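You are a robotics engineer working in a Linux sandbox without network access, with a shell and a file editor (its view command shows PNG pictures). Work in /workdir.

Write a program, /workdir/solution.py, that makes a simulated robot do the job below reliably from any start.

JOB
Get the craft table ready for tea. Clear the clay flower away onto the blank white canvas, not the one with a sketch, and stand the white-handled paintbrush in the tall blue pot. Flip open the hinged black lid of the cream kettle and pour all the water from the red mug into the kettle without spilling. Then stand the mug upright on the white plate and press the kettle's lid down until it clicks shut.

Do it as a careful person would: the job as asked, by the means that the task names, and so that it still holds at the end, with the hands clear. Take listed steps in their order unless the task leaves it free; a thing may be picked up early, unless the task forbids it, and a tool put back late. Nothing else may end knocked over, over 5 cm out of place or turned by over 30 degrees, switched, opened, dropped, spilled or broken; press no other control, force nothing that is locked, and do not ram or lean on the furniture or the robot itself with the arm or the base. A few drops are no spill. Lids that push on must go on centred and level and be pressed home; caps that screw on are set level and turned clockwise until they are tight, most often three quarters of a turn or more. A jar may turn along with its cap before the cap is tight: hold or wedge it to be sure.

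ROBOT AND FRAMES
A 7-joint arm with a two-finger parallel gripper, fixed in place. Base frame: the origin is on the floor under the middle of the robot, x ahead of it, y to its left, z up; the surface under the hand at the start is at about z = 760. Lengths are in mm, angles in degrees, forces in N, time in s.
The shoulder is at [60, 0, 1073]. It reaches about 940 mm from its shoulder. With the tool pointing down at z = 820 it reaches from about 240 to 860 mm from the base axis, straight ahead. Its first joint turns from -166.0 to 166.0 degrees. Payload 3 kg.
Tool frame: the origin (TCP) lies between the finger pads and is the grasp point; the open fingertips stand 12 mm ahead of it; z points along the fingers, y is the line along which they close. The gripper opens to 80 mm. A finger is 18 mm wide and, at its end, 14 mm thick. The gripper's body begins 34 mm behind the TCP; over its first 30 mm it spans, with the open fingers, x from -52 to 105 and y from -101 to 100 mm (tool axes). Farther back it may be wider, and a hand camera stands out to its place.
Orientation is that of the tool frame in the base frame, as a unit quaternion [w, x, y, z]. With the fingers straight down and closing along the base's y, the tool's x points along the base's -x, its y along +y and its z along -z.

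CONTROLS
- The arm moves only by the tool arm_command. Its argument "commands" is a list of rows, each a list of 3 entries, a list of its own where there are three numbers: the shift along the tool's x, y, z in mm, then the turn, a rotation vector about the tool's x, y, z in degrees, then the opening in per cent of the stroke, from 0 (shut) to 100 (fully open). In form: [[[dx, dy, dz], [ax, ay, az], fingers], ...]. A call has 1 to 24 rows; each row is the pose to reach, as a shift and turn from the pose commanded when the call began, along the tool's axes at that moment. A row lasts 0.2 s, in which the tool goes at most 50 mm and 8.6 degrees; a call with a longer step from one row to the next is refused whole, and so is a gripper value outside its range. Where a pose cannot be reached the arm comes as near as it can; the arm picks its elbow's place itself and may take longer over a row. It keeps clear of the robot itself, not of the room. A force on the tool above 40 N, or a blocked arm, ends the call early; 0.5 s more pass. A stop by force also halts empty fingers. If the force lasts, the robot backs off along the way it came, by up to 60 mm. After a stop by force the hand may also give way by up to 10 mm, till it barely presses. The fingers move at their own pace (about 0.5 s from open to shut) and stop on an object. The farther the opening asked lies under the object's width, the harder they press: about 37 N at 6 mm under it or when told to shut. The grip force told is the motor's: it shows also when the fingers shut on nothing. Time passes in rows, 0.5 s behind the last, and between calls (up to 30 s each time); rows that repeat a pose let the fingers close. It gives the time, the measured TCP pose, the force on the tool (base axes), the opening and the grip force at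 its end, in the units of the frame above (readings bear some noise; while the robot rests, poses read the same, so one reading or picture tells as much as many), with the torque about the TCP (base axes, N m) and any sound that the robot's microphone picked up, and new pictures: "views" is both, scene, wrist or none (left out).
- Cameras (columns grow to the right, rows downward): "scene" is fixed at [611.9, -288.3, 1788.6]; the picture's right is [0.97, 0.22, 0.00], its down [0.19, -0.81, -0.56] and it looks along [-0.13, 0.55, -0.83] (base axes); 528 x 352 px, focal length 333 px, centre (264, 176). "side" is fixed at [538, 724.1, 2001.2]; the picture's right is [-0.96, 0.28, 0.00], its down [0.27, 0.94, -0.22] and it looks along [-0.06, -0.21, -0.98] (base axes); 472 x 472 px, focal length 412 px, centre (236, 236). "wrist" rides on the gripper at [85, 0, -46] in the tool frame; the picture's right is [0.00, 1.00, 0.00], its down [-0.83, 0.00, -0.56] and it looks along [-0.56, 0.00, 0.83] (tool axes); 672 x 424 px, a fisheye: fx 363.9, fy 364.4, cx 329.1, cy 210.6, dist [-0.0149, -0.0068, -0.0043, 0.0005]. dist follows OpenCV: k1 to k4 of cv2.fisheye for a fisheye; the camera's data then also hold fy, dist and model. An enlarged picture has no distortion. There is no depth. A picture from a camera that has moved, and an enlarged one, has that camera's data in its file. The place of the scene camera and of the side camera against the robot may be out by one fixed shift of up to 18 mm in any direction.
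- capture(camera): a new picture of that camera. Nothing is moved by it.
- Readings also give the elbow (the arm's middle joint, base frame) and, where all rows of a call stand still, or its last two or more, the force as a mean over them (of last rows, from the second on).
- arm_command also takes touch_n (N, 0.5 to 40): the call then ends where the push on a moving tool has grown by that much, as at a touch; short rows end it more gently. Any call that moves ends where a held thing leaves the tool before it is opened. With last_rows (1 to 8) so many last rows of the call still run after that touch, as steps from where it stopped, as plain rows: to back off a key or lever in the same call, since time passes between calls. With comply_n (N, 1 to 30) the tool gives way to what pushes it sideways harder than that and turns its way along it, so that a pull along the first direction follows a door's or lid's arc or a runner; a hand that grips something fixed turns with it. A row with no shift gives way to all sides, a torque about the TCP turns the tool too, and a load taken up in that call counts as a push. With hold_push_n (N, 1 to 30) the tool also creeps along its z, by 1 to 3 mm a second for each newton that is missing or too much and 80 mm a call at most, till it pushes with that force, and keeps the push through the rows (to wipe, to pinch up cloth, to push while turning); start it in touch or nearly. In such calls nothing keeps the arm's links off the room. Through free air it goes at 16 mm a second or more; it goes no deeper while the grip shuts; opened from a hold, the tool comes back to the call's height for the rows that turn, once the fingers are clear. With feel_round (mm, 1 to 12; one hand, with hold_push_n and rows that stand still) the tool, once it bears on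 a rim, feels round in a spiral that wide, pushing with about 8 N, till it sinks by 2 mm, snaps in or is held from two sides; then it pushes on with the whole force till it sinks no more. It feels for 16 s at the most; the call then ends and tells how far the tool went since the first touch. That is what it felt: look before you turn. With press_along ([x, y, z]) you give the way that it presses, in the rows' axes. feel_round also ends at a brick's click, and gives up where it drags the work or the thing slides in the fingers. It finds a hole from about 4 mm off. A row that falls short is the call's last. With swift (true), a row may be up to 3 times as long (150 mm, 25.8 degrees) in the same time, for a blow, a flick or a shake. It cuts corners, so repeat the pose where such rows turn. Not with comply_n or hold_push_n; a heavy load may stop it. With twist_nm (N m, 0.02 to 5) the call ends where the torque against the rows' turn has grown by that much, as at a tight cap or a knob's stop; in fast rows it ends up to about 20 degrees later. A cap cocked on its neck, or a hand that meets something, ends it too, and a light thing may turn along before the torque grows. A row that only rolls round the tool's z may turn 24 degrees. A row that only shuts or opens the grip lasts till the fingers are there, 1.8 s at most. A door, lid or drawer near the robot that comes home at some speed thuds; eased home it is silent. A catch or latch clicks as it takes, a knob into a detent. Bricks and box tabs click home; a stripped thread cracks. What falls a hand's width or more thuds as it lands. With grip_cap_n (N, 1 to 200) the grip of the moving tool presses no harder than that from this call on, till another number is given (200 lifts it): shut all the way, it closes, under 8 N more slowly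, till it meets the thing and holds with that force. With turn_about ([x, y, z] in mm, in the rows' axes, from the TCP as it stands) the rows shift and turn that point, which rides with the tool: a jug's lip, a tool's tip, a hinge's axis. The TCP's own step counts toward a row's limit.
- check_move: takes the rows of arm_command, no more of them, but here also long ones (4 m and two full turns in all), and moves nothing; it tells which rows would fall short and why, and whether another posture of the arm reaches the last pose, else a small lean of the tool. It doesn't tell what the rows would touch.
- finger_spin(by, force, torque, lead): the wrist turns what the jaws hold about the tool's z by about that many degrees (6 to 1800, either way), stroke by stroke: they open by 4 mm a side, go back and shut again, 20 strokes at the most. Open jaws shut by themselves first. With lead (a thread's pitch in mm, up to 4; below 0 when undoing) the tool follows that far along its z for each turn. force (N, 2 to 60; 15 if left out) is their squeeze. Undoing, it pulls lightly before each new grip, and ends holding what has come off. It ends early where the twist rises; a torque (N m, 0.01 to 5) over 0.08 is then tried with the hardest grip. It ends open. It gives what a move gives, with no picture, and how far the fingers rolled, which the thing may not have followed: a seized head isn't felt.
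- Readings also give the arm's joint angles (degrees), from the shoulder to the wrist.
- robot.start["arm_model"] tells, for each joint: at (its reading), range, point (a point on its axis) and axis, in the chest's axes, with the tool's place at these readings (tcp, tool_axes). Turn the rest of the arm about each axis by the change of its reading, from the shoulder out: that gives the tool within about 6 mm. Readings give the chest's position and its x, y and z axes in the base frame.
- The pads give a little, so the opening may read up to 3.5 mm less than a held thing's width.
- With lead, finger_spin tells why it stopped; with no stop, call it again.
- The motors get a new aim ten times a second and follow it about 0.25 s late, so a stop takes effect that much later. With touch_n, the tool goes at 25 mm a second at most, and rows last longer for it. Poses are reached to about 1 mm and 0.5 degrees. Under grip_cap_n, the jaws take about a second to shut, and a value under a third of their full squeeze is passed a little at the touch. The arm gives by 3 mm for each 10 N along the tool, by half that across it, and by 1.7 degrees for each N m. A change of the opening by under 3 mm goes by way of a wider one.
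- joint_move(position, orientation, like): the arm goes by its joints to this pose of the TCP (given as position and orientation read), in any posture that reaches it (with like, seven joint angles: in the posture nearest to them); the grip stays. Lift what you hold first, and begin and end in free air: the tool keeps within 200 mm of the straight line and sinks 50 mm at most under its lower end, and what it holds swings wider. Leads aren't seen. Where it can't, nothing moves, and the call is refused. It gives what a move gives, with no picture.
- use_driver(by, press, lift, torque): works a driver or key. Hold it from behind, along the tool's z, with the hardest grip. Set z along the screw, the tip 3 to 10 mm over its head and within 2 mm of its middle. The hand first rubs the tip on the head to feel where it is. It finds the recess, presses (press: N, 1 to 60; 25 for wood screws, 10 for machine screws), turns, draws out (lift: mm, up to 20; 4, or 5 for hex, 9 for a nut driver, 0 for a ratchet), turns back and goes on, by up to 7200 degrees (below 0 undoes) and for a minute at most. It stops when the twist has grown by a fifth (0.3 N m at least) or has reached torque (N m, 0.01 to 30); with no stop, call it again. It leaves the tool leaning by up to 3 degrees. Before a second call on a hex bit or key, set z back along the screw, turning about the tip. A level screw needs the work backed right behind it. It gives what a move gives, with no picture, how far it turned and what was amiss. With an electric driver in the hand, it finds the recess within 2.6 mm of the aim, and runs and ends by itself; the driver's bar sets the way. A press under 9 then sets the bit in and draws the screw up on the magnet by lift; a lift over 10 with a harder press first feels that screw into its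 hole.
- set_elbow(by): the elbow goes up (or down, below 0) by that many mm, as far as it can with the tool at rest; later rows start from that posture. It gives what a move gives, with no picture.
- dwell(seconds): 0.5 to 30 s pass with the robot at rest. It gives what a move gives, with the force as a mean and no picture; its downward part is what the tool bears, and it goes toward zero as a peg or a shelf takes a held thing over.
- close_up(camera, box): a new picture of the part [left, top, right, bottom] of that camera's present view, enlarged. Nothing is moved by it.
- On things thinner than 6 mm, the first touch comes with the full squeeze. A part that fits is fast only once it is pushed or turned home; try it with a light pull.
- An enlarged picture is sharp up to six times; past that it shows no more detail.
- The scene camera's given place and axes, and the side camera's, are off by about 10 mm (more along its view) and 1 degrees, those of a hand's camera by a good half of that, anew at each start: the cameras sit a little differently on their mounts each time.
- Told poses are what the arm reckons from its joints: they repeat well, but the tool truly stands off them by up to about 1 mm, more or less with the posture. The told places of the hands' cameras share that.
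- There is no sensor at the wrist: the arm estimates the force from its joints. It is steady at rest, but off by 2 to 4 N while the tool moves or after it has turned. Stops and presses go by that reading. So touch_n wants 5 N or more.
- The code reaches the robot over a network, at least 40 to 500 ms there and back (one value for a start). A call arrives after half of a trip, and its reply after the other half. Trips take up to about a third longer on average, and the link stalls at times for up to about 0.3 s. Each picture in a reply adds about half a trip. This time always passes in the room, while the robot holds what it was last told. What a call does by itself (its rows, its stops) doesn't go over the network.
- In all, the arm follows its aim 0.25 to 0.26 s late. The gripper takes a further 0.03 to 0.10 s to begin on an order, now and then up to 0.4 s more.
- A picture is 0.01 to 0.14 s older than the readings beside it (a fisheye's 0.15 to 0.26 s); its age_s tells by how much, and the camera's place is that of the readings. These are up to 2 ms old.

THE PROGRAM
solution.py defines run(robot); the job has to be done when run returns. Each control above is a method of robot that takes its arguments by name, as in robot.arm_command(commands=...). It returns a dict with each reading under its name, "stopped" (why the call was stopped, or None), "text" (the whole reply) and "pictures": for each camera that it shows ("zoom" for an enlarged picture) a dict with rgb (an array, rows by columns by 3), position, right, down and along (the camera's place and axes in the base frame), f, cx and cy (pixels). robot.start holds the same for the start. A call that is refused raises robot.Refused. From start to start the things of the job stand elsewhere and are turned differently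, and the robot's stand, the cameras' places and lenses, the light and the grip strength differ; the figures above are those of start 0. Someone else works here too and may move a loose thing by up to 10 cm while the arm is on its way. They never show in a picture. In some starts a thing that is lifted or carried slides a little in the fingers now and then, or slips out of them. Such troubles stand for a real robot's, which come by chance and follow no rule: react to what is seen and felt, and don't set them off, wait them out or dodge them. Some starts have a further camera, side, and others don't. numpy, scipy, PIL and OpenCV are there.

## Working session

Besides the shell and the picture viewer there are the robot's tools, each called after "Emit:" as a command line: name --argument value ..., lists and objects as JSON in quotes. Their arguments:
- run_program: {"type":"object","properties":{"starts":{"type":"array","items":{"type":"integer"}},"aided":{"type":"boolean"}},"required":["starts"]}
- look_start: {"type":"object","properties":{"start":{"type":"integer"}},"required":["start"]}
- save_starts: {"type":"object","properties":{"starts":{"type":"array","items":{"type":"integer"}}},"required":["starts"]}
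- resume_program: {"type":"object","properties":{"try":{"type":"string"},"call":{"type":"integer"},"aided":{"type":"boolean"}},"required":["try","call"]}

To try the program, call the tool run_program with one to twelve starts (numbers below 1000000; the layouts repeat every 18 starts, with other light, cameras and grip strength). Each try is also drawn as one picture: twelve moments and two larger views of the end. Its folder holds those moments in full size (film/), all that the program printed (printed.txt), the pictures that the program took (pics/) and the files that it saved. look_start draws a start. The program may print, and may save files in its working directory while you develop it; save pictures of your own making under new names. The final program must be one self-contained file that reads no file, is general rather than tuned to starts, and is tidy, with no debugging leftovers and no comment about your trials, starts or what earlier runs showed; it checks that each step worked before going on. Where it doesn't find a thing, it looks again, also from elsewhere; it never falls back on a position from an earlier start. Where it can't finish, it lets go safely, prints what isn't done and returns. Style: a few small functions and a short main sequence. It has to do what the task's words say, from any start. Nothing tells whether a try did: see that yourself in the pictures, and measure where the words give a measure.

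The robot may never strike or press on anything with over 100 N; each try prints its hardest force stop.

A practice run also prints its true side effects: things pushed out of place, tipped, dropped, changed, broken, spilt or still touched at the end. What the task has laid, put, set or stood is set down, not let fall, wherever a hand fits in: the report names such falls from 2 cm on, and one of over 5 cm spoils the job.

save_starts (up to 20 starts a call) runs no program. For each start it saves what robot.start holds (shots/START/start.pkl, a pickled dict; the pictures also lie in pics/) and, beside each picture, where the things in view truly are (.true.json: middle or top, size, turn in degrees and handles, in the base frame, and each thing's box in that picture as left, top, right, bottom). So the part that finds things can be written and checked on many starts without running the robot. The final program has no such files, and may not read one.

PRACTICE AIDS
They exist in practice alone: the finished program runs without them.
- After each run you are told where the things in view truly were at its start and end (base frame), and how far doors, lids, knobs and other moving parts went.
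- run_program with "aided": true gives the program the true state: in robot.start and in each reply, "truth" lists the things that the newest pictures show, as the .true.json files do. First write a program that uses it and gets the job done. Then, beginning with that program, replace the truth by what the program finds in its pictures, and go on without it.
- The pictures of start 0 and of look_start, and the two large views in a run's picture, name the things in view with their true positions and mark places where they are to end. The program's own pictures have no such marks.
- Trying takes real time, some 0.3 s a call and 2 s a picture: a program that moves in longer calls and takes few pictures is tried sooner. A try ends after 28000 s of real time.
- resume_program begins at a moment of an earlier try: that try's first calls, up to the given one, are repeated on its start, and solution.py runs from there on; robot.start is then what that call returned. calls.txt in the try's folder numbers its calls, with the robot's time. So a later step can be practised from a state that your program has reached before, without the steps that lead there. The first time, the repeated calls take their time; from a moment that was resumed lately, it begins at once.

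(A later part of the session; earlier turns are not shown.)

Emit:
run_program --starts '[1,2,3,4,5,6,7,8,10,11,16,17]' --aided true

```text
start 1: the program ran to its end; ended at 557 s after 372 calls; force stops 0; side effects: none; picture: runs/010_start1/film.png
truly, at the start (base frame, mm): clay flower middle [700.0, 381.0, 789.0], turned 180.0 degrees; blank canvas middle [694.0, 51.0, 768.0], turned -91.0 degrees; flat paintbrush middle [588.0, 343.0, 772.0], turned -101.0 degrees; brush pot top [903.0, 101.0, 764.0], turned -7.0 degrees; kettle lid middle [364.0, 449.0, 959.0], turned to -0.0 degrees (shut 0.0, open 82.0); mug middle [343.0, 248.0, 807.0], turned -64.0 degrees; kettle middle [336.0, 450.0, 858.0], turned 180.0 degrees; side plate middle [400.0, 754.0, 770.0], turned 47.0 degrees
truly, at the end (base frame, mm): clay flower middle [674.0, 46.0, 794.0], turned -179.0 degrees; blank canvas middle [694.0, 51.0, 768.0], turned -91.0 degrees; flat paintbrush middle [921.0, 110.0, 845.0], turned 29.0 degrees; brush pot top [903.0, 101.0, 764.0], turned -7.0 degrees; kettle lid middle [363.0, 449.0, 959.0], turned to -0.0 degrees (shut 0.0, open 82.0); mug middle [391.0, 749.0, 814.0], turned -120.0 degrees; kettle middle [335.0, 449.0, 858.0], turned -179.0 degrees; side plate middle [400.0, 754.0, 770.0], turned 47.0 degrees; kettle switch middle [310.0, 545.0, 782.0], turned to 0.0 degrees (shut 0.0, open 14.0)
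truly, parts that move: kettle lid turns from 0 (shut) to 82 (open) degrees: -0 at the start, -0 to 81.8 on the way, -0 at the end; kettle switch turns from 0 (shut) to 14 (open) degrees: -0 at the start, -0 to -0 on the way, 0 at the end; silver bottle flip lid turns from 0 (shut) to 150 (open) degrees: -0 at the start, -0 to -0 on the way, -0 at the end; dryer switch turns from -10 (shut) to 10 (open) degrees: -10 at the start, -10 to -10 on the way, -10 at the end; dryer heat dial turns from -50 (shut) to 50 (open) degrees: -50 at the start, -50 to -50 on the way, -50 at the end; ivory bottle flip lid turns from 0 (shut) to 150 (open) degrees: -0 at the start, -0 to -0 on the way, -0 at the end; stone taupe bottle flip lid turns from 0 (shut) to 150 (open) degrees: -0 at the start, -0 to -0 on the way, -0 at the end; right table drawer slides from 0 (shut) to 330 (open) mm: 0 at the start, 0 to 0 on the way, 0 at the end
Setback while trying to pour the water from the red mug into the kettle: the lid is not open
Setback while trying to pour the water from the red mug into the kettle: the lid is not open

start 2: the program ran to its end; ended at 478 s after 327 calls; force stops 0; side effects: mug is still touched; picture: runs/010_start2/film.png
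truly, at the start (base frame, mm): clay flower middle [749.0, 381.0, 789.0], turned -180.0 degrees; blank canvas middle [725.0, 30.0, 768.0], turned -102.0 degrees; flat paintbrush middle [611.0, 362.0, 772.0], turned 51.0 degrees; brush pot top [890.0, 74.0, 764.0], turned 48.0 degrees; kettle lid middle [393.0, 418.0, 959.0], turned to -0.0 degrees (shut 0.0, open 82.0); mug middle [480.0, 183.0, 807.0], turned -106.0 degrees; kettle middle [393.0, 446.0, 858.0], turned 93.0 degrees; side plate middle [474.0, 725.0, 770.0], turned -63.0 degrees
truly, at the end (base frame, mm): clay flower middle [707.0, 26.0, 794.0], turned -179.0 degrees; blank canvas middle [725.0, 30.0, 768.0], turned -102.0 degrees; flat paintbrush middle [901.0, 56.0, 845.0], turned -49.0 degrees; brush pot top [890.0, 74.0, 764.0], turned 48.0 degrees; kettle lid middle [391.0, 468.0, 1016.0], turned to 81.8 degrees (shut 0.0, open 82.0); mug middle [213.0, 443.0, 1161.0], turned -150.0 degrees; kettle middle [392.0, 446.0, 858.0], turned 92.0 degrees; side plate middle [474.0, 725.0, 770.0], turned -63.0 degrees
truly, parts that move: kettle lid turns from 0 (shut) to 82 (open) degrees: -0 at the start, -0 to 81.8 on the way, 81.8 at the end; kettle switch turns from 0 (shut) to 14 (open) degrees: -0 at the start, -0 to -0 on the way, 0 at the end; silver bottle flip lid turns from 0 (shut) to 150 (open) degrees: -0 at the start, -0 to -0 on the way, -0 at the end; dryer switch turns from -10 (shut) to 10 (open) degrees: -10 at the start, -10 to -10 on the way, -10 at the end; dryer heat dial turns from -50 (shut) to 50 (open) degrees: -50 at the start, -50 to -50 on the way, -50 at the end; ivory bottle flip lid turns from 0 (shut) to 150 (open) degrees: -0 at the start, -0 to -0 on the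 way, -0 at the end; stone taupe bottle flip lid turns from 0 (shut) to 150 (open) degrees: -0 at the start, -0 to -0 on the way, -0 at the end
Setback while trying to pour the water from the red mug into the kettle: the lid is not open
Setback while trying to pour the water from the red mug into the kettle: the lid is not open
Setback while trying to pour the water from the red mug into the kettle: the lid is not open
Not done: pour the water from the red mug into the kettle

start 3: the program ran to its end; ended at 448 s after 327 calls; force stops 0; side effects: none; picture: runs/010_start3/film.png
truly, at the start (base frame, mm): clay flower middle [699.0, 381.0, 789.0], turned -180.0 degrees; blank canvas middle [613.0, 62.0, 768.0], turned -87.0 degrees; flat paintbrush middle [607.0, 307.0, 772.0], turned 95.0 degrees; brush pot top [901.0, 86.0, 764.0], turned 74.0 degrees; kettle lid middle [423.0, 409.0, 959.0], turned to -0.0 degrees (shut 0.0, open 82.0); mug middle [343.0, 59.0, 807.0], turned -113.0 degrees; kettle middle [403.0, 390.0, 858.0], turned -136.0 degrees; side plate middle [424.0, 736.0, 770.0], turned -151.0 degrees; dryer switch middle [864.0, -59.0, 993.0], turned to -10.0 degrees (shut -10.0, open 10.0)
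truly, at the end (base frame, mm): clay flower middle [598.0, 63.0, 794.0], turned 178.0 degrees; blank canvas middle [613.0, 62.0, 768.0], turned -87.0 degrees; flat paintbrush middle [912.0, 68.0, 845.0], turned -54.0 degrees; brush pot top [901.0, 86.0, 764.0], turned 74.0 degrees; kettle lid middle [386.0, 374.0, 1016.0], turned to 81.9 degrees (shut 0.0, open 82.0); mug middle [343.0, 59.0, 807.0], turned -113.0 degrees; kettle middle [402.0, 390.0, 858.0], turned -136.0 degrees; side plate middle [424.0, 736.0, 770.0], turned -151.0 degrees
truly, parts that move: kettle lid turns from 0 (shut) to 82 (open) degrees: -0 at the start, -0 to 81.9 on the way, 81.9 at the end; dryer switch turns from -10 (shut) to 10 (open) degrees: -10 at the start, -10 to -10 on the way, -10 at the end; kettle switch turns from 0 (shut) to 14 (open) degrees: -0 at the start, -0 to -0 on the way, 0 at the end; silver bottle flip lid turns from 0 (shut) to 150 (open) degrees: -0 at the start, -0 to -0 on the way, -0 at the end; dryer heat dial turns from -50 (shut) to 50 (open) degrees: -50 at the start, -50 to -50 on the way, -50 at the end; ivory bottle flip lid turns from 0 (shut) to 150 (open) degrees: -0 at the start, -0 to -0 on the way, -0 at the end; stone taupe bottle flip lid turns from 0 (shut) to 150 (open) degrees: -0 at the start, -0 to -0 on the way, -0 at the end
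Setback while trying to flip the kettle's lid open: the lid did not stay open
Setback while trying to flip the kettle's lid open: the lid did not stay open
Setback while trying to flip the kettle's lid open: the lid did not stay open
Not done: flip the kettle's lid open

start 4: the program ran to its end; ended at 492 s after 328 calls; force stops 0; side effects: mug is still touched; picture: runs/010_start4/film.png
truly, at the start (base frame, mm): clay flower middle [699.0, 331.0, 789.0], turned -180.0 degrees; blank canvas middle [676.0, -15.0, 768.0], turned 166.0 degrees; flat paintbrush middle [532.0, 286.0, 772.0], turned -96.0 degrees; brush pot top [958.0, 5.0, 764.0], turned 98.0 degrees; kettle lid middle [329.0, 359.0, 959.0], turned to -0.0 degrees (shut 0.0, open 82.0); mug middle [359.0, 107.0, 807.0], turned -161.0 degrees; kettle middle [337.0, 332.0, 858.0], turned -71.0 degrees; side plate middle [407.0, 656.0, 770.0], turned -165.0 degrees
truly, at the end (base frame, mm): clay flower middle [656.0, -15.0, 794.0], turned -179.0 degrees; blank canvas middle [676.0, -15.0, 768.0], turned 166.0 degrees; flat paintbrush middle [950.0, 24.0, 845.0], turned 112.0 degrees; brush pot top [958.0, 5.0, 764.0], turned 98.0 degrees; kettle lid middle [344.0, 310.0, 1016.0], turned to 81.8 degrees (shut 0.0, open 82.0); mug middle [150.0, 409.0, 1159.0], turned 150.0 degrees; kettle middle [337.0, 330.0, 858.0], turned -72.0 degrees; side plate middle [407.0, 656.0, 770.0], turned -165.0 degrees; kettle switch middle [253.0, 278.0, 782.0], turned to 0.0 degrees (shut 0.0, open 14.0)
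truly, parts that move: kettle lid turns from 0 (shut) to 82 (open) degrees: -0 at the start, -0 to 81.8 on the way, 81.8 at the end; silver bottle flip lid turns from 0 (shut) to 150 (open) degrees: -0 at the start, -0 to -0 on the way, -0 at the end; dryer switch turns from -10 (shut) to 10 (open) degrees: -10 at the start, -10 to -10 on the way, -10 at the end; ivory bottle flip lid turns from 0 (shut) to 150 (open) degrees: -0 at the start, -0 to -0 on the way, -0 at the end; dryer heat dial turns from -50 (shut) to 50 (open) degrees: -50 at the start, -50 to -50 on the way, -50 at the end; stone taupe bottle flip lid turns from 0 (shut) to 150 (open) degrees: -0 at the start, -0 to -0 on the way, -0 at the end; kettle switch turns from 0 (shut) to 14 (open) degrees: -0 at the start, -0 to -0 on the way, 0 at the end; slate grey bottle flip lid turns from 0 (shut) to 150 (open) degrees: 0 at the start, 0 to 0 on the way, 0 at the end
Setback while trying to pour the water from the red mug into the kettle: the lid is not open
Setback while trying to pour the water from the red mug into the kettle: the lid is not open
Setback while trying to pour the water from the red mug into the kettle: the lid is not open
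Not done: pour the water from the red mug into the kettle

start 5: the program ran to its end; ended at 508 s after 345 calls; force stops 0; side effects: none; picture: runs/010_start5/film.png
truly, at the start (base frame, mm): clay flower middle [699.0, 331.0, 789.0], turned -180.0 degrees; blank canvas middle [683.0, -5.0, 768.0], turned 6.0 degrees; flat paintbrush middle [555.0, 203.0, 772.0], turned 62.0 degrees; brush pot top [967.0, 34.0, 764.0], turned 115.0 degrees; kettle lid middle [343.0, 424.0, 959.0], turned to -0.0 degrees (shut 0.0, open 82.0); mug middle [379.0, 83.0, 807.0], turned -173.0 degrees; kettle middle [315.0, 418.0, 858.0], turned -168.0 degrees; side plate middle [320.0, 779.0, 770.0], turned -46.0 degrees
truly, at the end (base frame, mm): clay flower middle [666.0, -7.0, 794.0], turned 180.0 degrees; blank canvas middle [683.0, -5.0, 768.0], turned 6.0 degrees; flat paintbrush middle [988.0, 32.0, 845.0], turned -7.0 degrees; brush pot top [967.0, 34.0, 764.0], turned 115.0 degrees; kettle lid middle [342.0, 424.0, 959.0], turned to -0.0 degrees (shut 0.0, open 82.0); mug middle [298.0, 757.0, 814.0], turned -147.0 degrees; kettle middle [315.0, 418.0, 858.0], turned -168.0 degrees; side plate middle [320.0, 779.0, 770.0], turned -46.0 degrees; kettle switch middle [271.0, 508.0, 782.0], turned to 0.0 degrees (shut 0.0, open 14.0)
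truly, parts that move: kettle lid turns from 0 (shut) to 82 (open) degrees: -0 at the start, -0 to 81.8 on the way, -0 at the end; kettle switch turns from 0 (shut) to 14 (open) degrees: -0 at the start, -0 to -0 on the way, 0 at the end; silver bottle flip lid turns from 0 (shut) to 150 (open) degrees: -0 at the start, -0 to -0 on the way, -0 at the end; dryer switch turns from -10 (shut) to 10 (open) degrees: -10 at the start, -10 to -10 on the way, -10 at the end; ivory bottle flip lid turns from 0 (shut) to 150 (open) degrees: -0 at the start, -0 to -0 on the way, -0 at the end; dryer heat dial turns from -50 (shut) to 50 (open) degrees: -50 at the start, -50 to -50 on the way, -50 at the end; stone taupe bottle flip lid turns from 0 (shut) to 150 (open) degrees: -0 at the start, -0 to -0 on the way, -0 at the end; slate grey bottle flip lid turns from 0 (shut) to 150 (open) degrees: 0 at the start, 0 to 0 on the way, 0 at the end

start 6: the program ran to its end; ended at 564 s after 312 calls; force stops 0; side effects: mug is still touched; picture: runs/010_start6/film.png
truly, at the start (base frame, mm): clay flower middle [699.0, 381.0, 789.0], turned -180.0 degrees; blank canvas middle [670.0, 34.0, 768.0], turned 73.0 degrees; flat paintbrush middle [583.0, 305.0, 772.0], turned -1.0 degrees; brush pot top [924.0, 96.0, 764.0], turned 149.0 degrees; kettle lid middle [364.0, 449.0, 959.0], turned to -0.0 degrees (shut 0.0, open 82.0); mug middle [329.0, 67.0, 807.0], turned 172.0 degrees; kettle middle [336.0, 450.0, 858.0], turned -180.0 degrees; side plate middle [316.0, 755.0, 770.0], turned 14.0 degrees
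truly, at the end (base frame, mm): clay flower middle [652.0, 31.0, 794.0], turned 179.0 degrees; blank canvas middle [670.0, 34.0, 768.0], turned 73.0 degrees; flat paintbrush middle [909.0, 111.0, 845.0], turned 140.0 degrees; brush pot top [924.0, 96.0, 764.0], turned 149.0 degrees; kettle lid middle [314.0, 450.0, 1016.0], turned to 81.7 degrees (shut 0.0, open 82.0); mug middle [265.0, 206.0, 1158.0], turned -153.0 degrees; kettle middle [336.0, 450.0, 858.0], turned -180.0 degrees; side plate middle [316.0, 755.0, 770.0], turned 14.0 degrees
truly, parts that move: kettle lid turns from 0 (shut) to 82 (open) degrees: -0 at the start, -0 to 81.7 on the way, 81.7 at the end; kettle switch turns from 0 (shut) to 14 (open) degrees: -0 at the start, -0 to -0 on the way, 0 at the end; silver bottle flip lid turns from 0 (shut) to 150 (open) degrees: -0 at the start, -0 to -0 on the way, -0 at the end; dryer switch turns from -10 (shut) to 10 (open) degrees: -10 at the start, -10 to -10 on the way, -10 at the end; dryer heat dial turns from -50 (shut) to 50 (open) degrees: -50 at the start, -50 to -50 on the way, -50 at the end; ivory bottle flip lid turns from 0 (shut) to 150 (open) degrees: -0 at the start, -0 to -0 on the way, -0 at the end; stone taupe bottle flip lid turns from 0 (shut) to 150 (open) degrees: -0 at the start, -0 to -0 on the way, -0 at the end; slate grey bottle flip lid turns from 0 (shut) to 150 (open) degrees: 0 at the start, 0 to 0 on the way, 0 at the end
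Setback while trying to pour the water from the red mug into the kettle: the lid is not open
Setback while trying to pour the water from the red mug into the kettle: the lid is not open
Setback while trying to pour the water from the red mug into the kettle: the lid is not open
Not done: pour the water from the red mug into the kettle

start 7: the program ran to its end; ended at 851 s after 591 calls; force stops 0; side effects: none; picture: runs/010_start7/film.png
truly, at the start (base frame, mm): clay flower middle [699.0, 231.0, 789.0], turned -180.0 degrees; blank canvas middle [671.0, -108.0, 768.0], turned -146.0 degrees; flat paintbrush middle [543.0, 259.0, 772.0], turned -72.0 degrees; brush pot top [945.0, -92.0, 764.0], turned -125.0 degrees; kettle lid middle [280.0, 306.0, 959.0], turned to -0.0 degrees (shut 0.0, open 82.0); mug middle [454.0, 79.0, 807.0], turned 152.0 degrees; kettle middle [308.0, 308.0, 858.0], turned 5.0 degrees; side plate middle [430.0, 612.0, 770.0], turned -108.0 degrees
truly, at the end (base frame, mm): clay flower middle [650.0, -111.0, 794.0], turned -180.0 degrees; blank canvas middle [671.0, -108.0, 768.0], turned -146.0 degrees; flat paintbrush middle [945.0, -92.0, 857.0], turned 11.0 degrees; brush pot top [945.0, -92.0, 764.0], turned -125.0 degrees; kettle lid middle [279.0, 307.0, 959.0], turned to -0.0 degrees (shut 0.0, open 82.0); mug middle [423.0, 597.0, 814.0], turned -97.0 degrees; kettle middle [307.0, 309.0, 858.0], turned 7.0 degrees; side plate middle [430.0, 612.0, 770.0], turned -108.0 degrees; kettle switch middle [342.0, 216.0, 782.0], turned to 0.0 degrees (shut 0.0, open 14.0)
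truly, parts that move: kettle lid turns from 0 (shut) to 82 (open) degrees: -0 at the start, -0 to 81.8 on the way, -0 at the end; silver bottle flip lid turns from 0 (shut) to 150 (open) degrees: -0 at the start, -0 to -0 on the way, -0 at the end; ivory bottle flip lid turns from 0 (shut) to 150 (open) degrees: -0 at the start, -0 to -0 on the way, -0 at the end; stone taupe bottle flip lid turns from 0 (shut) to 150 (open) degrees: -0 at the start, -0 to -0 on the way, -0 at the end; dryer switch turns from -10 (shut) to 10 (open) degrees: -10 at the start, -10 to -10 on the way, -10 at the end; dryer heat dial turns from -50 (shut) to 50 (open) degrees: -50 at the start, -50 to -50 on the way, -50 at the end; right table drawer slides from 0 (shut) to 330 (open) mm: 0 at the start, 0 to 0 on the way, 0 at the end; kettle switch turns from 0 (shut) to 14 (open) degrees: -0 at the start, -0 to -0 on the way, 0 at the end
Setback while trying to stand the white-handled paintbrush in the blue pot: stopped in row 3: the held thing left the tool; the commanded pose is now the measured one

start 8: the program ran to its end; ended at 499 s after 321 calls; force stops 1, the hardest at 46 N; side effects: mug is still touched; picture: runs/010_start8/film.png
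truly, at the start (base frame, mm): clay flower middle [750.0, 281.0, 789.0], turned 180.0 degrees; blank canvas middle [724.0, -56.0, 768.0], turned 110.0 degrees; flat paintbrush middle [612.0, 431.0, 772.0], turned 58.0 degrees; brush pot top [938.0, 25.0, 764.0], turned 83.0 degrees; kettle lid middle [406.0, 386.0, 959.0], turned to -0.0 degrees (shut 0.0, open 82.0); mug middle [308.0, 155.0, 807.0], turned -66.0 degrees; kettle middle [396.0, 412.0, 858.0], turned 112.0 degrees; side plate middle [472.0, 786.0, 770.0], turned -169.0 degrees
truly, at the end (base frame, mm): clay flower middle [707.0, -60.0, 794.0], turned 180.0 degrees; blank canvas middle [724.0, -56.0, 768.0], turned 110.0 degrees; flat paintbrush middle [951.0, 9.0, 845.0], turned -48.0 degrees; brush pot top [938.0, 25.0, 764.0], turned 83.0 degrees; kettle lid middle [387.0, 431.0, 1016.0], turned to 81.8 degrees (shut 0.0, open 82.0); mug middle [210.0, 343.0, 1162.0], turned -134.0 degrees; kettle middle [396.0, 411.0, 858.0], turned 112.0 degrees; side plate middle [472.0, 786.0, 770.0], turned -169.0 degrees
truly, parts that move: kettle lid turns from 0 (shut) to 82 (open) degrees: -0 at the start, -0 to 81.9 on the way, 81.8 at the end; kettle switch turns from 0 (shut) to 14 (open) degrees: -0 at the start, -0 to -0 on the way, 0 at the end; silver bottle flip lid turns from 0 (shut) to 150 (open) degrees: -0 at the start, -0 to -0 on the way, -0 at the end; ivory bottle flip lid turns from 0 (shut) to 150 (open) degrees: -0 at the start, -0 to -0 on the way, -0 at the end; dryer switch turns from -10 (shut) to 10 (open) degrees: -10 at the start, -10 to -10 on the way, -10 at the end; dryer heat dial turns from -50 (shut) to 50 (open) degrees: -50 at the start, -50 to -50 on the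 way, -50 at the end; stone taupe bottle flip lid turns from 0 (shut) to 150 (open) degrees: -0 at the start, -0 to -0 on the way, -0 at the end; raw sienna bottle flip lid turns from 0 (shut) to 150 (open) degrees: 0 at the start, 0 to 0 on the way, 0 at the end
Setback while trying to pour the water from the red mug into the kettle: stopped in row 11: the force on the tool passed its limit at 46 N (the readings are from after the stop); the commanded pose is now the measured one
Setback while trying to pour the water from the red mug into the kettle: the lid is not open
Setback while trying to pour the water from the red mug into the kettle: the lid is not open
Not done: pour the water from the red mug into the kettle

start 10: the program ran to its end; ended at 439 s after 244 calls; force stops 0; side effects: mug is still touched; picture: runs/010_start10/film.png
truly, at the start (base frame, mm): clay flower middle [699.0, 231.0, 789.0], turned -180.0 degrees; blank canvas middle [704.0, -94.0, 768.0], turned 7.0 degrees; flat paintbrush middle [569.0, 147.0, 772.0], turned 142.0 degrees; brush pot top [966.0, -21.0, 764.0], turned -172.0 degrees; kettle lid middle [317.0, 185.0, 959.0], turned to -0.0 degrees (shut 0.0, open 82.0); mug middle [462.0, -25.0, 807.0], turned 33.0 degrees; kettle middle [295.0, 203.0, 858.0], turned 141.0 degrees; side plate middle [305.0, 569.0, 770.0], turned 171.0 degrees; dryer switch middle [864.0, -209.0, 993.0], turned to -10.0 degrees (shut -10.0, open 10.0); red paint dish middle [450.0, -180.0, 773.0], turned 180.0 degrees
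truly, at the end (base frame, mm): clay flower middle [686.0, -98.0, 794.0], turned 180.0 degrees; blank canvas middle [704.0, -94.0, 768.0], turned 7.0 degrees; flat paintbrush middle [985.0, -30.0, 845.0], turned -33.0 degrees; brush pot top [966.0, -21.0, 764.0], turned -172.0 degrees; kettle lid middle [294.0, 232.0, 1016.0], turned to 81.8 degrees (shut 0.0, open 82.0); mug middle [541.0, 31.0, 970.0], turned 31.0 degrees; kettle middle [314.0, 223.0, 858.0], turned 153.0 degrees; side plate middle [305.0, 569.0, 770.0], turned 171.0 degrees; red paint dish middle [450.0, -180.0, 773.0], turned 180.0 degrees; silver bottle flip lid middle [771.0, 220.0, 872.0], turned to -0.0 degrees (shut 0.0, open 150.0); blue paint dish middle [450.0, -265.0, 773.0], turned 180.0 degrees; paint cap middle [771.0, 220.0, 861.0], turned 180.0 degrees; dryer switch middle [864.0, -209.0, 993.0], turned to -10.0 degrees (shut -10.0, open 10.0); silver paint bottle middle [771.0, 220.0, 819.0], turned 180.0 degrees; ivory bottle flip lid middle [847.0, 212.0, 872.0], turned to -0.0 degrees (shut 0.0, open 150.0); wide paintbrush middle [370.0, -283.0, 764.0], turned -89.0 degrees
truly, parts that move: kettle lid turns from 0 (shut) to 82 (open) degrees: -0 at the start, -0 to 81.8 on the way, 81.8 at the end; dryer switch turns from -10 (shut) to 10 (open) degrees: -10 at the start, -10 to -10 on the way, -10 at the end; kettle switch turns from 0 (shut) to 14 (open) degrees: -0 at the start, -0 to -0 on the way, 0 at the end; silver bottle flip lid turns from 0 (shut) to 150 (open) degrees: -0 at the start, -0 to -0 on the way, -0 at the end; ivory bottle flip lid turns from 0 (shut) to 150 (open) degrees: -0 at the start, -0 to -0 on the way, -0 at the end; stone taupe bottle flip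 lid turns from 0 (shut) to 150 (open) degrees: -0 at the start, -0 to -0 on the way, -0 at the end; dryer heat dial turns from -50 (shut) to 50 (open) degrees: -50 at the start, -50 to -50 on the way, -50 at the end
Setback while trying to pour the water from the red mug into the kettle: the kettle is out of reach
Setback while trying to pour the water from the red mug into the kettle: the kettle is out of reach
Setback while trying to pour the water from the red mug into the kettle: the kettle is out of reach
Not done: pour the water from the red mug into the kettle

start 11: the program ran to its end; ended at 866 s after 669 calls; force stops 0; side effects: none; picture: runs/010_start11/film.png
truly, at the start (base frame, mm): clay flower middle [750.0, 481.0, 789.0], turned 180.0 degrees; blank canvas middle [745.0, 171.0, 768.0], turned 9.0 degrees; flat paintbrush middle [589.0, 393.0, 772.0], turned 75.0 degrees; brush pot top [938.0, 165.0, 764.0], turned 116.0 degrees; kettle lid middle [331.0, 562.0, 959.0], turned to -0.0 degrees (shut 0.0, open 82.0); mug middle [293.0, 241.0, 807.0], turned -83.0 degrees; kettle middle [359.0, 560.0, 858.0], turned -4.0 degrees; side plate middle [432.0, 807.0, 770.0], turned -34.0 degrees
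truly, at the end (base frame, mm): clay flower middle [727.0, 170.0, 794.0], turned 179.0 degrees; blank canvas middle [745.0, 171.0, 768.0], turned 9.0 degrees; flat paintbrush middle [918.0, 182.0, 852.0], turned 140.0 degrees; brush pot top [938.0, 165.0, 764.0], turned 116.0 degrees; kettle lid middle [382.0, 558.0, 1016.0], turned to 81.9 degrees (shut 0.0, open 82.0); mug middle [293.0, 241.0, 807.0], turned -83.0 degrees; kettle middle [360.0, 559.0, 858.0], turned -5.0 degrees; side plate middle [432.0, 807.0, 770.0], turned -34.0 degrees; dryer switch middle [914.0, 40.0, 993.0], turned to -10.0 degrees (shut -10.0, open 10.0); dryer heat dial middle [911.0, -132.0, 989.0], turned to -50.0 degrees (shut -50.0, open 50.0)
truly, parts that move: kettle lid turns from 0 (shut) to 82 (open) degrees: -0 at the start, -0 to 81.9 on the way, 81.9 at the end; kettle switch turns from 0 (shut) to 14 (open) degrees: -0 at the start, -0 to -0 on the way, 0 at the end; dryer switch turns from -10 (shut) to 10 (open) degrees: -10 at the start, -10 to -10 on the way, -10 at the end; dryer heat dial turns from -50 (shut) to 50 (open) degrees: -50 at the start, -50 to -50 on the way, -50 at the end; silver bottle flip lid turns from 0 (shut) to 150 (open) degrees: -0 at the start, -0 to -0 on the way, -0 at the end; ivory bottle flip lid turns from 0 (shut) to 150 (open) degrees: -0 at the start, -0 to -0 on the way, -0 at the end; stone taupe bottle flip lid turns from 0 (shut) to 150 (open) degrees: -0 at the start, -0 to -0 on the way, -0 at the end
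Setback while trying to flip the kettle's lid open: the kettle is nowhere to be seen
Setback while trying to flip the kettle's lid open: the kettle is nowhere to be seen
Setback while trying to flip the kettle's lid open: the kettle is nowhere to be seen
Not done: flip the kettle's lid open

start 16: the program ran to its end; ended at 943 s after 674 calls; force stops 0; side effects: none; picture: runs/010_start16/film.png
truly, at the start (base frame, mm): clay flower middle [749.0, 281.0, 789.0], turned -180.0 degrees; blank canvas middle [670.0, -83.0, 768.0], turned 90.0 degrees; flat paintbrush middle [604.0, 264.0, 772.0], turned -107.0 degrees; brush pot top [829.0, -73.0, 764.0], turned 154.0 degrees; kettle lid middle [369.0, 317.0, 959.0], turned to -0.0 degrees (shut 0.0, open 82.0); mug middle [500.0, 139.0, 807.0], turned 178.0 degrees; kettle middle [397.0, 318.0, 858.0], turned 4.0 degrees; side plate middle [440.0, 737.0, 770.0], turned 143.0 degrees
truly, at the end (base frame, mm): clay flower middle [651.0, -86.0, 794.0], turned -150.0 degrees; blank canvas middle [670.0, -83.0, 768.0], turned 91.0 degrees; flat paintbrush middle [849.0, -69.0, 845.0], turned 18.0 degrees; brush pot top [829.0, -73.0, 764.0], turned 154.0 degrees; kettle lid middle [370.0, 317.0, 959.0], turned to -0.0 degrees (shut 0.0, open 82.0); mug middle [428.0, 730.0, 814.0], turned -126.0 degrees; kettle middle [398.0, 318.0, 858.0], turned 4.0 degrees; side plate middle [440.0, 737.0, 770.0], turned 143.0 degrees; kettle switch middle [428.0, 223.0, 782.0], turned to 0.0 degrees (shut 0.0, open 14.0)
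truly, parts that move: kettle lid turns from 0 (shut) to 82 (open) degrees: -0 at the start, -0 to 81.8 on the way, -0 at the end; kettle switch turns from 0 (shut) to 14 (open) degrees: -0 at the start, -0 to -0 on the way, 0 at the end; silver bottle flip lid turns from 0 (shut) to 150 (open) degrees: -0 at the start, -0 to -0 on the way, -0 at the end; ivory bottle flip lid turns from 0 (shut) to 150 (open) degrees: -0 at the start, -0 to -0 on the way, -0 at the end; dryer switch turns from -10 (shut) to 10 (open) degrees: -10 at the start, -10 to -10 on the way, -10 at the end; dryer heat dial turns from -50 (shut) to 50 (open) degrees: -50 at the start, -50 to -50 on the way, -50 at the end; stone taupe bottle flip lid turns from 0 (shut) to 150 (open) degrees: -0 at the start, -0 to -0 on the way, -0 at the end; left table drawer slides from 0 (shut) to 330 (open) mm: 0 at the start, 0 to 0 on the way, 0 at the end
Setback while trying to flip the kettle's lid open: the kettle is nowhere to be seen

start 17: the program ran to its end; ended at 533 s after 357 calls; force stops 0; side effects: none; picture: runs/010_start17/film.png
truly, at the start (base frame, mm): clay flower middle [835.0, -296.0, 789.0], turned 135.0 degrees; blank canvas middle [557.0, -494.0, 768.0], turned 134.0 degrees; flat paintbrush middle [734.0, -220.0, 772.0], turned -64.0 degrees; brush pot top [680.0, -611.0, 764.0], turned -174.0 degrees; kettle lid middle [545.0, -36.0, 959.0], turned to -0.0 degrees (shut 0.0, open 82.0); mug middle [438.0, -199.0, 807.0], turned -142.0 degrees; kettle middle [527.0, -14.0, 858.0], turned 129.0 degrees; side plate middle [759.0, 151.0, 770.0], turned -103.0 degrees
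truly, at the end (base frame, mm): clay flower middle [546.0, -479.0, 794.0], turned 135.0 degrees; blank canvas middle [559.0, -492.0, 768.0], turned 134.0 degrees; flat paintbrush middle [682.0, -614.0, 857.0], turned -155.0 degrees; brush pot top [680.0, -611.0, 764.0], turned -174.0 degrees; kettle lid middle [544.0, -37.0, 959.0], turned to -0.0 degrees (shut 0.0, open 82.0); mug middle [751.0, 162.0, 814.0], turned 137.0 degrees; kettle middle [527.0, -15.0, 858.0], turned 129.0 degrees; side plate middle [759.0, 151.0, 770.0], turned -103.0 degrees; kettle switch middle [587.0, 65.0, 782.0], turned to 0.0 degrees (shut 0.0, open 14.0)
truly, parts that move: kettle lid turns from 0 (shut) to 82 (open) degrees: -0 at the start, -0 to 82 on the way, -0 at the end; kettle switch turns from 0 (shut) to 14 (open) degrees: -0 at the start, -0 to -0 on the way, 0 at the end; dryer switch turns from -10 (shut) to 10 (open) degrees: -10 at the start, -10 to -10 on the way, -10 at the end; dryer heat dial turns from -50 (shut) to 50 (open) degrees: -50 at the start, -50 to -50 on the way, -50 at the end; silver bottle flip lid turns from 0 (shut) to 150 (open) degrees: -0 at the start, -0 to -0 on the way, -0 at the end; ivory bottle flip lid turns from 0 (shut) to 150 (open) degrees: -0 at the start, -0 to -0 on the way, -0 at the end; stone taupe bottle flip lid turns from 0 (shut) to 150 (open) degrees: -0 at the start, -0 to -0 on the way, -0 at the end
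Setback while trying to pour the water from the red mug into the kettle: the lid is not open
```

```bash
cd /workdir; for d in runs/010*; do echo $d $(tail -1 $d/notes.txt); grep -E "SETBACK|CRASH|REFUSED" $d/notes.txt | cut -c1-130; done
```

```text
runs/010_start1 [372 557s] ===== shut_lid True
[257 376s] SETBACK the lid is not open
[271 390s] SETBACK the lid is not open
runs/010_start10 [244 438s] ===== pour_water False
[244 438s] SETBACK the kettle is out of reach
[244 438s] SETBACK the kettle is out of reach
[244 438s] SETBACK the kettle is out of reach
runs/010_start11 [669 865s] ===== open_lid False
runs/010_start16 [674 943s] ===== shut_lid True
runs/010_start17 [357 533s] ===== shut_lid True
[256 367s] SETBACK the lid is not open
runs/010_start2 [327 478s] ===== pour_water False
[299 448s] SETBACK the lid is not open
[313 463s] SETBACK the lid is not open
[327 478s] SETBACK the lid is not open
runs/010_start3 [327 448s] ===== open_lid False
[243 337s] SETBACK the lid did not stay open
[285 392s] SETBACK the lid did not stay open
[327 448s] SETBACK the lid did not stay open
runs/010_start4 [328 492s] ===== pour_water False
[300 461s] SETBACK the lid is not open
[314 476s] SETBACK the lid is not open
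[328 492s] SETBACK the lid is not open
runs/010_start5 [345 508s] ===== shut_lid True
runs/010_start6 [312 563s] ===== pour_water False
[284 523s] SETBACK the lid is not open
[298 543s] SETBACK the lid is not open
[312 563s] SETBACK the lid is not open
runs/010_start7 [591 851s] ===== shut_lid True
[179 247s] SETBACK stopped in row 3: the held thing left the tool; the commanded pose is now the measured one
runs/010_start8 [321 498s] ===== pour_water False
[290 458s] SETBACK stopped in row 11: the force on the tool passed its limit at 46 N (the readings are from after the stop); the c
[307 483s] SETBACK the lid is not open
[321 498s] SETBACK the lid is not open
```

```bash
cd /workdir && echo S7; grep -A26 -m1 "plan brush approach" runs/010_start7/notes.txt | cut -c1-160; echo S8; grep -B8 -A4 -m1 "SETBACK" runs/010_start8/notes.txt | cut -c1-170; echo S10; grep -A24 "stand_brush" runs/010_start10/notes.txt | cut -c1-150; tail -3 runs/010_start10/notes.txt
```

```text
S7
[167 227s] plan brush approach n 36 0.0s pref 0.0 effort 0.0 miss 0.0 gap 27 twist -95 lean -30 [551. 233. 783.]
[172 235s] match brush 1 0.509 err(0.7,0.9,0|0.3)
[175 242s]    arm {'touch_n': 6} z 783.2 w 31.9 F [-1.3, 2.6, 0.0] stopped in row 14: touch 
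[177 245s]    arm {'grip_cap_n': 200} z 784.1 w 6.1 F [-0.9, 2.8, -0.3]  
[178 246s]    INHAND brush [ 7.2 -1.2 37.7] tilt 24 z 802.0 w 7.1
[179 247s]    INHAND brush [-14.7  -5.   73.8] tilt 0 z 772.0 w 0.0
[179 247s]    arm {} z 843.4 w 0.0 F [-1.3, 2.1, 0.2] stopped in row 3: the held thing left the tool 
[179 247s] SETBACK stopped in row 3: the held thing left the tool; the commanded pose is now the measured one
[183 253s] plan pot look_round n 273 0.3s pref 0.0 effort 0.0 miss 0.0 gap 35 twist 0 lean 20 [ 733.  -72. 1131.]
[197 270s] match pot 4 0.579 err(-1.8,-0.6,0|0.0)
[197 270s] plan brush look_round n 273 0.2s pref 0.1 effort 0.0 miss 0.0 gap 99 twist 0 lean -20 [ 564.  259. 1073.]
[211 288s] match brush 4 0.561 err(-0.8,0.0,0|-0.3)
[212 292s] plan brush approach n 36 0.0s pref 0.0 effort 0.1 miss 0.0 gap 24 twist -86 lean -30 [556. 220. 783.]
[217 299s] match brush 1 0.545 err(-0.8,1.6,0|-0.3)
[220 306s]    arm {'touch_n': 6} z 783.1 w 31.9 F [0.4, 0.4, -0.5] stopped in row 14: touch 
[222 309s]    arm {'grip_cap_n': 200} z 784.1 w 6.1 F [1.0, 0.6, -1.6]  
[223 310s]    INHAND brush [16.9  0.3 23.3] tilt 0 z 819.0 w 6.1
[224 312s] plan pot approach n 171 0.4s pref 0.6 effort 0.6 miss 0.1 gap 21 twist -55 lean 60 [892. -18. 928.]
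[229 321s] match pot 1 0.269 err(-1.0,0.2,0|0.0)
[231 330s]    arm {'touch_n': 6} z 883.2 w 6.1 F [0.2, 1.1, 1.4] stopped in row 24: touch 
[233 334s] plan pot look_round n 273 0.3s pref 0.0 effort 0.0 miss 0.0 gap 33 twist 0 lean 20 [ 732.  -72. 1131.]
[247 353s] match pot 4 0.524 err(-1.4,-1.0,0|0.0)
[247 353s] ===== stand_brush True
[248 355s] plan kettle look_round n 273 0.1s pref 0.1 effort 0.0 miss 0.0 gap 99 twist 0 lean -20 [ 295.  325. 1222.]
[263 371s] match kettle 4 0.209 err(-2.5,-1.8,0|0.2)
[263 371s] lid 0
[264 373s] plan kettle approach n 36 0.1s pref 0.0 effort 0.0 miss 0.0 gap 33 twist 146 lean 30 [ 381.  313. 1099.]
S8
[267 412s]    arm {'grip_cap_n': 200} z 845.0 w 5.9 F [3.0, -1.0, 0.0]  
[268 414s]    INHAND mug [29.2 41.4 28.1] tilt 2 z 859.0 w 5.9
[269 416s] plan kettle look_round n 13 0.1s pref 5.7 effort 0.0 miss 0.0 gap 99 twist 59 lean 22 [ 272.  270. 1189.]
[283 435s] match kettle 4 0.028 err(0.8,-0.4,0|-0.8)
[283 435s] lid 82
[283 435s] plan kettle pour_water n 144 0.6s pref 4.2 effort 0.8 miss 0.0 gap 20 twist 30 lean -96 [ 439.  362. 1121.]
[290 458s]    INHAND mug [19.7 45.7 28.6] tilt 101 z 1127.0 w 7.0
[290 458s]    arm {} z 1109.7 w 7.0 F [-3.8, 1.0, -12.4] stopped in row 11: the force on the tool passed its limit at 46 N (the 
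[290 458s] SETBACK stopped in row 11: the force on the tool passed its limit at 46 N (the readings are from after the stop); the commanded pose is now the measured one
[291 460s]    INHAND mug [24.8 42.  31.1] tilt 86 z 1136.0 w 5.7
[293 467s] plan kettle look_round n 13 0.1s pref 5.2 effort 0.3 miss 0.0 gap 99 twist 4 lean 22 [ 231.  382. 1190.]
[307 483s] match kettle 4 0.031 err(-2.4,-3.6,0|-0.5)
[307 483s] lid 0
S10
[175 316s] ===== stand_brush True
[176 319s] plan kettle look_round n 273 0.1s pref 0.1 effort 0.0 miss 0.0 gap 99 twist 0 lean -20 [ 342.  199. 1222.]
[190 337s] match kettle 4 0.157 err(3.6,-0.0,0|-0.0)
[190 337s] lid 0
[191 340s] plan kettle approach n 36 0.1s pref 0.0 effort 1.0 miss 0.0 gap 21 twist 108 lean -30 [ 250.  255. 1099.]
[193 345s]    TRUTH kettle switch [337.0, 293.0, 782.0] None -> [336.0, 319.0, 782.0] None tilt None 0.0
[196 348s] match kettle 1 0.109 err(1.2,1.6,0|0.9)
[199 359s]    arm {'grip_cap_n': 18} z 983.9 w 23.0 F [-0.3, -3.5, -0.2]  
[200 362s]    TRUTH kettle lid [341.0, 210.0, 959.0] None -> [328.0, 217.0, 997.0] None tilt None 40.2
[201 366s]    TRUTH kettle lid [328.0, 217.0, 997.0] None -> [297.0, 232.0, 1016.0] None tilt None 79.7
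[203 370s] plan kettle look_round n 273 0.1s pref 0.1 effort 0.0 miss 0.0 gap 99 twist 0 lean -20 [ 367.  222. 1222.]
[217 389s] match kettle 4 0.090 err(1.7,2.2,0|0.6)
[217 389s] lid 82
[217 389s] ===== open_lid True
[218 392s] plan mug look_round n 273 0.1s pref 0.1 effort 0.0 miss 0.0 gap 99 twist 0 lean -20 [ 471.  -32. 1120.]
[232 410s] match mug 4 0.046 err(3.1,-0.3,0|1.8)
[233 413s] plan mug approach n 96 0.1s pref 0.5 effort 0.2 miss 0.0 gap 22 twist -156 lean 22 [459. -71. 848.]
[238 424s] match mug 1 0.307 err(-1.7,-0.3,0|1.0)
[242 434s]    arm {'grip_cap_n': 200} z 844.1 w 6.2 F [-1.4, 0.1, 0.5]  
[243 436s]    INHAND mug [ 29.8 -40.6  28. ] tilt 2 z 859.0 w 6.2
[244 438s] plan kettle look_round n 13 0.2s pref 12.7 effort 15.4 miss 6.4 gap 99 twist -147 lean 22 [ 175.  286. 1186.]
[244 438s] SETBACK the kettle is out of reach
[244 438s] plan kettle look_round n 13 0.2s pref 12.7 effort 15.4 miss 6.4 gap 99 twist -147 lean 22 [ 175.  286. 1186.]
[244 438s] SETBACK the kettle is out of reach
[244 438s] plan kettle look_round n 13 0.2s pref 12.7 effort 15.4 miss 6.4 gap 99 twist -147 lean 22 [ 175.  286. 1186.]
[244 438s] plan kettle look_round n 13 0.2s pref 12.7 effort 15.4 miss 6.4 gap 99 twist -147 lean 22 [ 175.  286. 1186.]
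[244 438s] SETBACK the kettle is out of reach
[244 438s] ===== pour_water False
```

```bash
cd /workdir && for d in runs/010*; do echo $d; grep -E "TRUTH|INHAND" $d/notes.txt | grep -v -E "kettle (lid|switch)" | awk '/INHAND/{if(seen[$4]++==0) next} /paintbrush/{if($0~/857/) next} {print}' | cut -c1-140|head -12; done
```

```text
runs/010_start1
[85 122s]    TRUTH clay flower [700.0, 381.0, 789.0] 180.0 -> [696.0, 379.0, 790.0] -179.0 tilt 1 
[290 420s]    INHAND mug [24.  41.6 31. ] tilt 66 z 1116.0 w 5.8
[291 424s]    INHAND mug [18.5 40.9 34. ] tilt 77 z 1129.0 w 5.8
[317 472s]    INHAND mug [20.2 42.3 36.8] tilt 18 z 836.0 w 5.2
[317 472s]    TRUTH grape [705.0, 733.0, 799.0] 180.0 -> [715.0, 749.0, 806.0] 180.0 tilt 0 
[318 475s]    TRUTH grape [715.0, 749.0, 806.0] 180.0 -> [705.0, 733.0, 799.0] 180.0 tilt 0 
[318 475s]    TRUTH grape [705.0, 733.0, 799.0] 180.0 -> [715.0, 749.0, 806.0] 180.0 tilt 0 
[319 476s]    TRUTH mug [386.0, 734.0, 816.0] -106.0 -> [391.0, 749.0, 814.0] -120.0 tilt 0 
[319 476s]    TRUTH grape [715.0, 749.0, 806.0] 180.0 -> [705.0, 733.0, 799.0] 180.0 tilt 0 
[319 476s]    TRUTH grape [705.0, 733.0, 799.0] 180.0 -> [715.0, 749.0, 806.0] 180.0 tilt 0 
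[320 478s]    TRUTH grape [715.0, 749.0, 806.0] 180.0 -> [705.0, 733.0, 799.0] 180.0 tilt 0 
[320 478s]    TRUTH grape [705.0, 733.0, 799.0] 180.0 -> [715.0, 749.0, 806.0] 180.0 tilt 0 
runs/010_start10
[160 289s]    TRUTH flat paintbrush [982.0, -26.0, 854.0] -31.0 -> [985.0, -30.0, 845.0] -33.0 tilt 62 
[161 291s]    TRUTH kettle [296.0, 203.0, 858.0] 142.0 -> [249.0, 266.0, 862.0] 161.0 tilt 42 
[162 296s]    TRUTH kettle [249.0, 266.0, 862.0] 161.0 -> [315.0, 222.0, 858.0] 154.0 tilt 0 
runs/010_start11
[187 271s]    TRUTH flat paintbrush [927.0, 174.0, 855.0] 139.0 -> [918.0, 182.0, 852.0] 140.0 tilt 111 
runs/010_start16
[499 665s]    TRUTH mug [500.0, 139.0, 807.0] 178.0 -> [502.0, 143.0, 808.0] 173.0 tilt 1 
[533 717s]    TRUTH grape [775.0, 642.0, 822.0] -180.0 -> [782.0, 622.0, 818.0] -180.0 tilt 0 
[533 717s]    TRUTH grape [782.0, 622.0, 818.0] -180.0 -> [767.0, 617.0, 807.0] -180.0 tilt 0 
[533 717s]    TRUTH grape [767.0, 617.0, 807.0] -180.0 -> [754.0, 633.0, 799.0] -180.0 tilt 0 
[533 717s]    TRUTH grape [754.0, 633.0, 799.0] -180.0 -> [800.0, 604.0, 814.0] -180.0 tilt 0 
[533 717s]    TRUTH grape [800.0, 604.0, 814.0] -180.0 -> [764.0, 649.0, 806.0] -180.0 tilt 0 
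[533 717s]    TRUTH grape [764.0, 649.0, 806.0] -180.0 -> [819.0, 623.0, 823.0] -180.0 tilt 0 
[534 718s]    TRUTH grape [819.0, 623.0, 823.0] -180.0 -> [775.0, 642.0, 822.0] -180.0 tilt 0 
[534 718s]    TRUTH grape [775.0, 642.0, 822.0] -180.0 -> [782.0, 622.0, 818.0] -180.0 tilt 0 
[534 718s]    TRUTH grape [782.0, 622.0, 818.0] -180.0 -> [767.0, 617.0, 807.0] -180.0 tilt 0 
[534 718s]    TRUTH grape [767.0, 617.0, 807.0] -180.0 -> [754.0, 633.0, 799.0] -180.0 tilt 0 
[534 718s]    TRUTH grape [754.0, 633.0, 799.0] -180.0 -> [800.0, 604.0, 814.0] -180.0 tilt 0 
runs/010_start17
[199 296s]    TRUTH kettle [527.0, -14.0, 858.0] 129.0 -> [522.0, -9.0, 861.0] 128.0 tilt 4 
[200 298s]    TRUTH kettle [522.0, -9.0, 861.0] 128.0 -> [527.0, -14.0, 858.0] 128.0 tilt 0 
[302 450s]    TRUTH grape [1083.0, -35.0, 785.0] 135.0 -> [1087.0, -50.0, 799.0] 135.0 tilt 0 
[302 450s]    TRUTH grape [1087.0, -50.0, 799.0] 135.0 -> [1085.0, -71.0, 807.0] 135.0 tilt 0 
[303 453s]    TRUTH grape [1085.0, -71.0, 807.0] 135.0 -> [1083.0, -35.0, 785.0] 135.0 tilt 0 
[303 453s]    TRUTH grape [1083.0, -35.0, 785.0] 135.0 -> [1087.0, -50.0, 799.0] 135.0 tilt 0 
[303 453s]    TRUTH grape [1087.0, -50.0, 799.0] 135.0 -> [1085.0, -71.0, 807.0] 135.0 tilt 0 
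[304 454s]    TRUTH grape [1085.0, -71.0, 807.0] 135.0 -> [1083.0, -35.0, 785.0] 135.0 tilt 0 
[304 454s]    TRUTH grape [1083.0, -35.0, 785.0] 135.0 -> [1087.0, -50.0, 799.0] 135.0 tilt 0 
[304 454s]    TRUTH grape [1087.0, -50.0, 799.0] 135.0 -> [1085.0, -71.0, 807.0] 135.0 tilt 0 
[305 456s]    TRUTH grape [1085.0, -71.0, 807.0] 135.0 -> [1083.0, -35.0, 785.0] 135.0 tilt 0 
[305 456s]    TRUTH grape [1083.0, -35.0, 785.0] 135.0 -> [1087.0, -50.0, 799.0] 135.0 tilt 0 
runs/010_start2
runs/010_start3
[186 259s]    TRUTH flat paintbrush [909.0, 76.0, 854.0] -53.0 -> [912.0, 68.0, 845.0] -54.0 tilt 62 
[227 319s]    TRUTH kettle [402.0, 391.0, 858.0] -134.0 -> [396.0, 386.0, 861.0] -134.0 tilt 5 
[228 321s]    TRUTH kettle [396.0, 386.0, 861.0] -134.0 -> [402.0, 390.0, 858.0] -135.0 tilt 0 
[269 374s]    TRUTH kettle [402.0, 391.0, 858.0] -134.0 -> [396.0, 386.0, 861.0] -134.0 tilt 4 
[270 376s]    TRUTH kettle [396.0, 386.0, 861.0] -134.0 -> [403.0, 390.0, 858.0] -135.0 tilt 0 
runs/010_start4
[115 170s]    INHAND flower [ 6.9 -1.1 -2.7] tilt 0 z 1002.0 w 73.1
[187 287s]    TRUTH flat paintbrush [960.0, 30.0, 854.0] 86.0 -> [950.0, 24.0, 845.0] 112.0 tilt 121 
[298 460s]    INHAND mug [13.9 52.5 36.9] tilt 6 z 1158.0 w 4.9
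runs/010_start5
runs/010_start6
[187 345s]    TRUTH flat paintbrush [917.0, 109.0, 856.0] 127.0 -> [909.0, 111.0, 845.0] 140.0 tilt 121 
[296 542s]    INHAND mug [ 5.9 52.4 40.5] tilt 7 z 1158.0 w 4.8
runs/010_start7
[179 247s]    INHAND brush [-14.7  -5.   73.8] tilt 0 z 772.0 w 0.0
[223 310s]    INHAND brush [16.9  0.3 23.3] tilt 0 z 819.0 w 6.1
[444 604s]    TRUTH mug [454.0, 79.0, 807.0] 152.0 -> [456.0, 84.0, 808.0] 148.0 tilt 1 
[450 621s]    INHAND mug [13.7 52.6 38.1] tilt 3 z 1145.0 w 5.7
[491 706s]    TRUTH grape [691.0, 591.0, 785.0] -180.0 -> [704.0, 583.0, 799.0] -180.0 tilt 0 
[491 706s]    TRUTH grape [704.0, 583.0, 799.0] -180.0 -> [717.0, 567.0, 807.0] -180.0 tilt 0 
[491 706s]    TRUTH grape [717.0, 567.0, 807.0] -180.0 -> [725.0, 592.0, 822.0] -180.0 tilt 0 
[492 707s]    TRUTH grape [725.0, 592.0, 822.0] -180.0 -> [691.0, 591.0, 785.0] -180.0 tilt 0 
[492 707s]    TRUTH grape [691.0, 591.0, 785.0] -180.0 -> [704.0, 583.0, 799.0] -180.0 tilt 0 
[492 707s]    TRUTH grape [704.0, 583.0, 799.0] -180.0 -> [717.0, 567.0, 807.0] -180.0 tilt 0 
[492 707s]    TRUTH grape [717.0, 567.0, 807.0] -180.0 -> [725.0, 592.0, 822.0] -180.0 tilt 0 
[493 707s]    TRUTH grape [725.0, 592.0, 822.0] -180.0 -> [704.0, 583.0, 799.0] -180.0 tilt 0 
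runs/010_start8
[185 286s]    TRUTH flat paintbrush [949.0, 15.0, 854.0] -47.0 -> [951.0, 9.0, 845.0] -48.0 tilt 60 
[290 458s]    INHAND mug [19.7 45.7 28.6] tilt 101 z 1127.0 w 7.0
[291 460s]    INHAND mug [24.8 42.  31.1] tilt 86 z 1136.0 w 5.7
```

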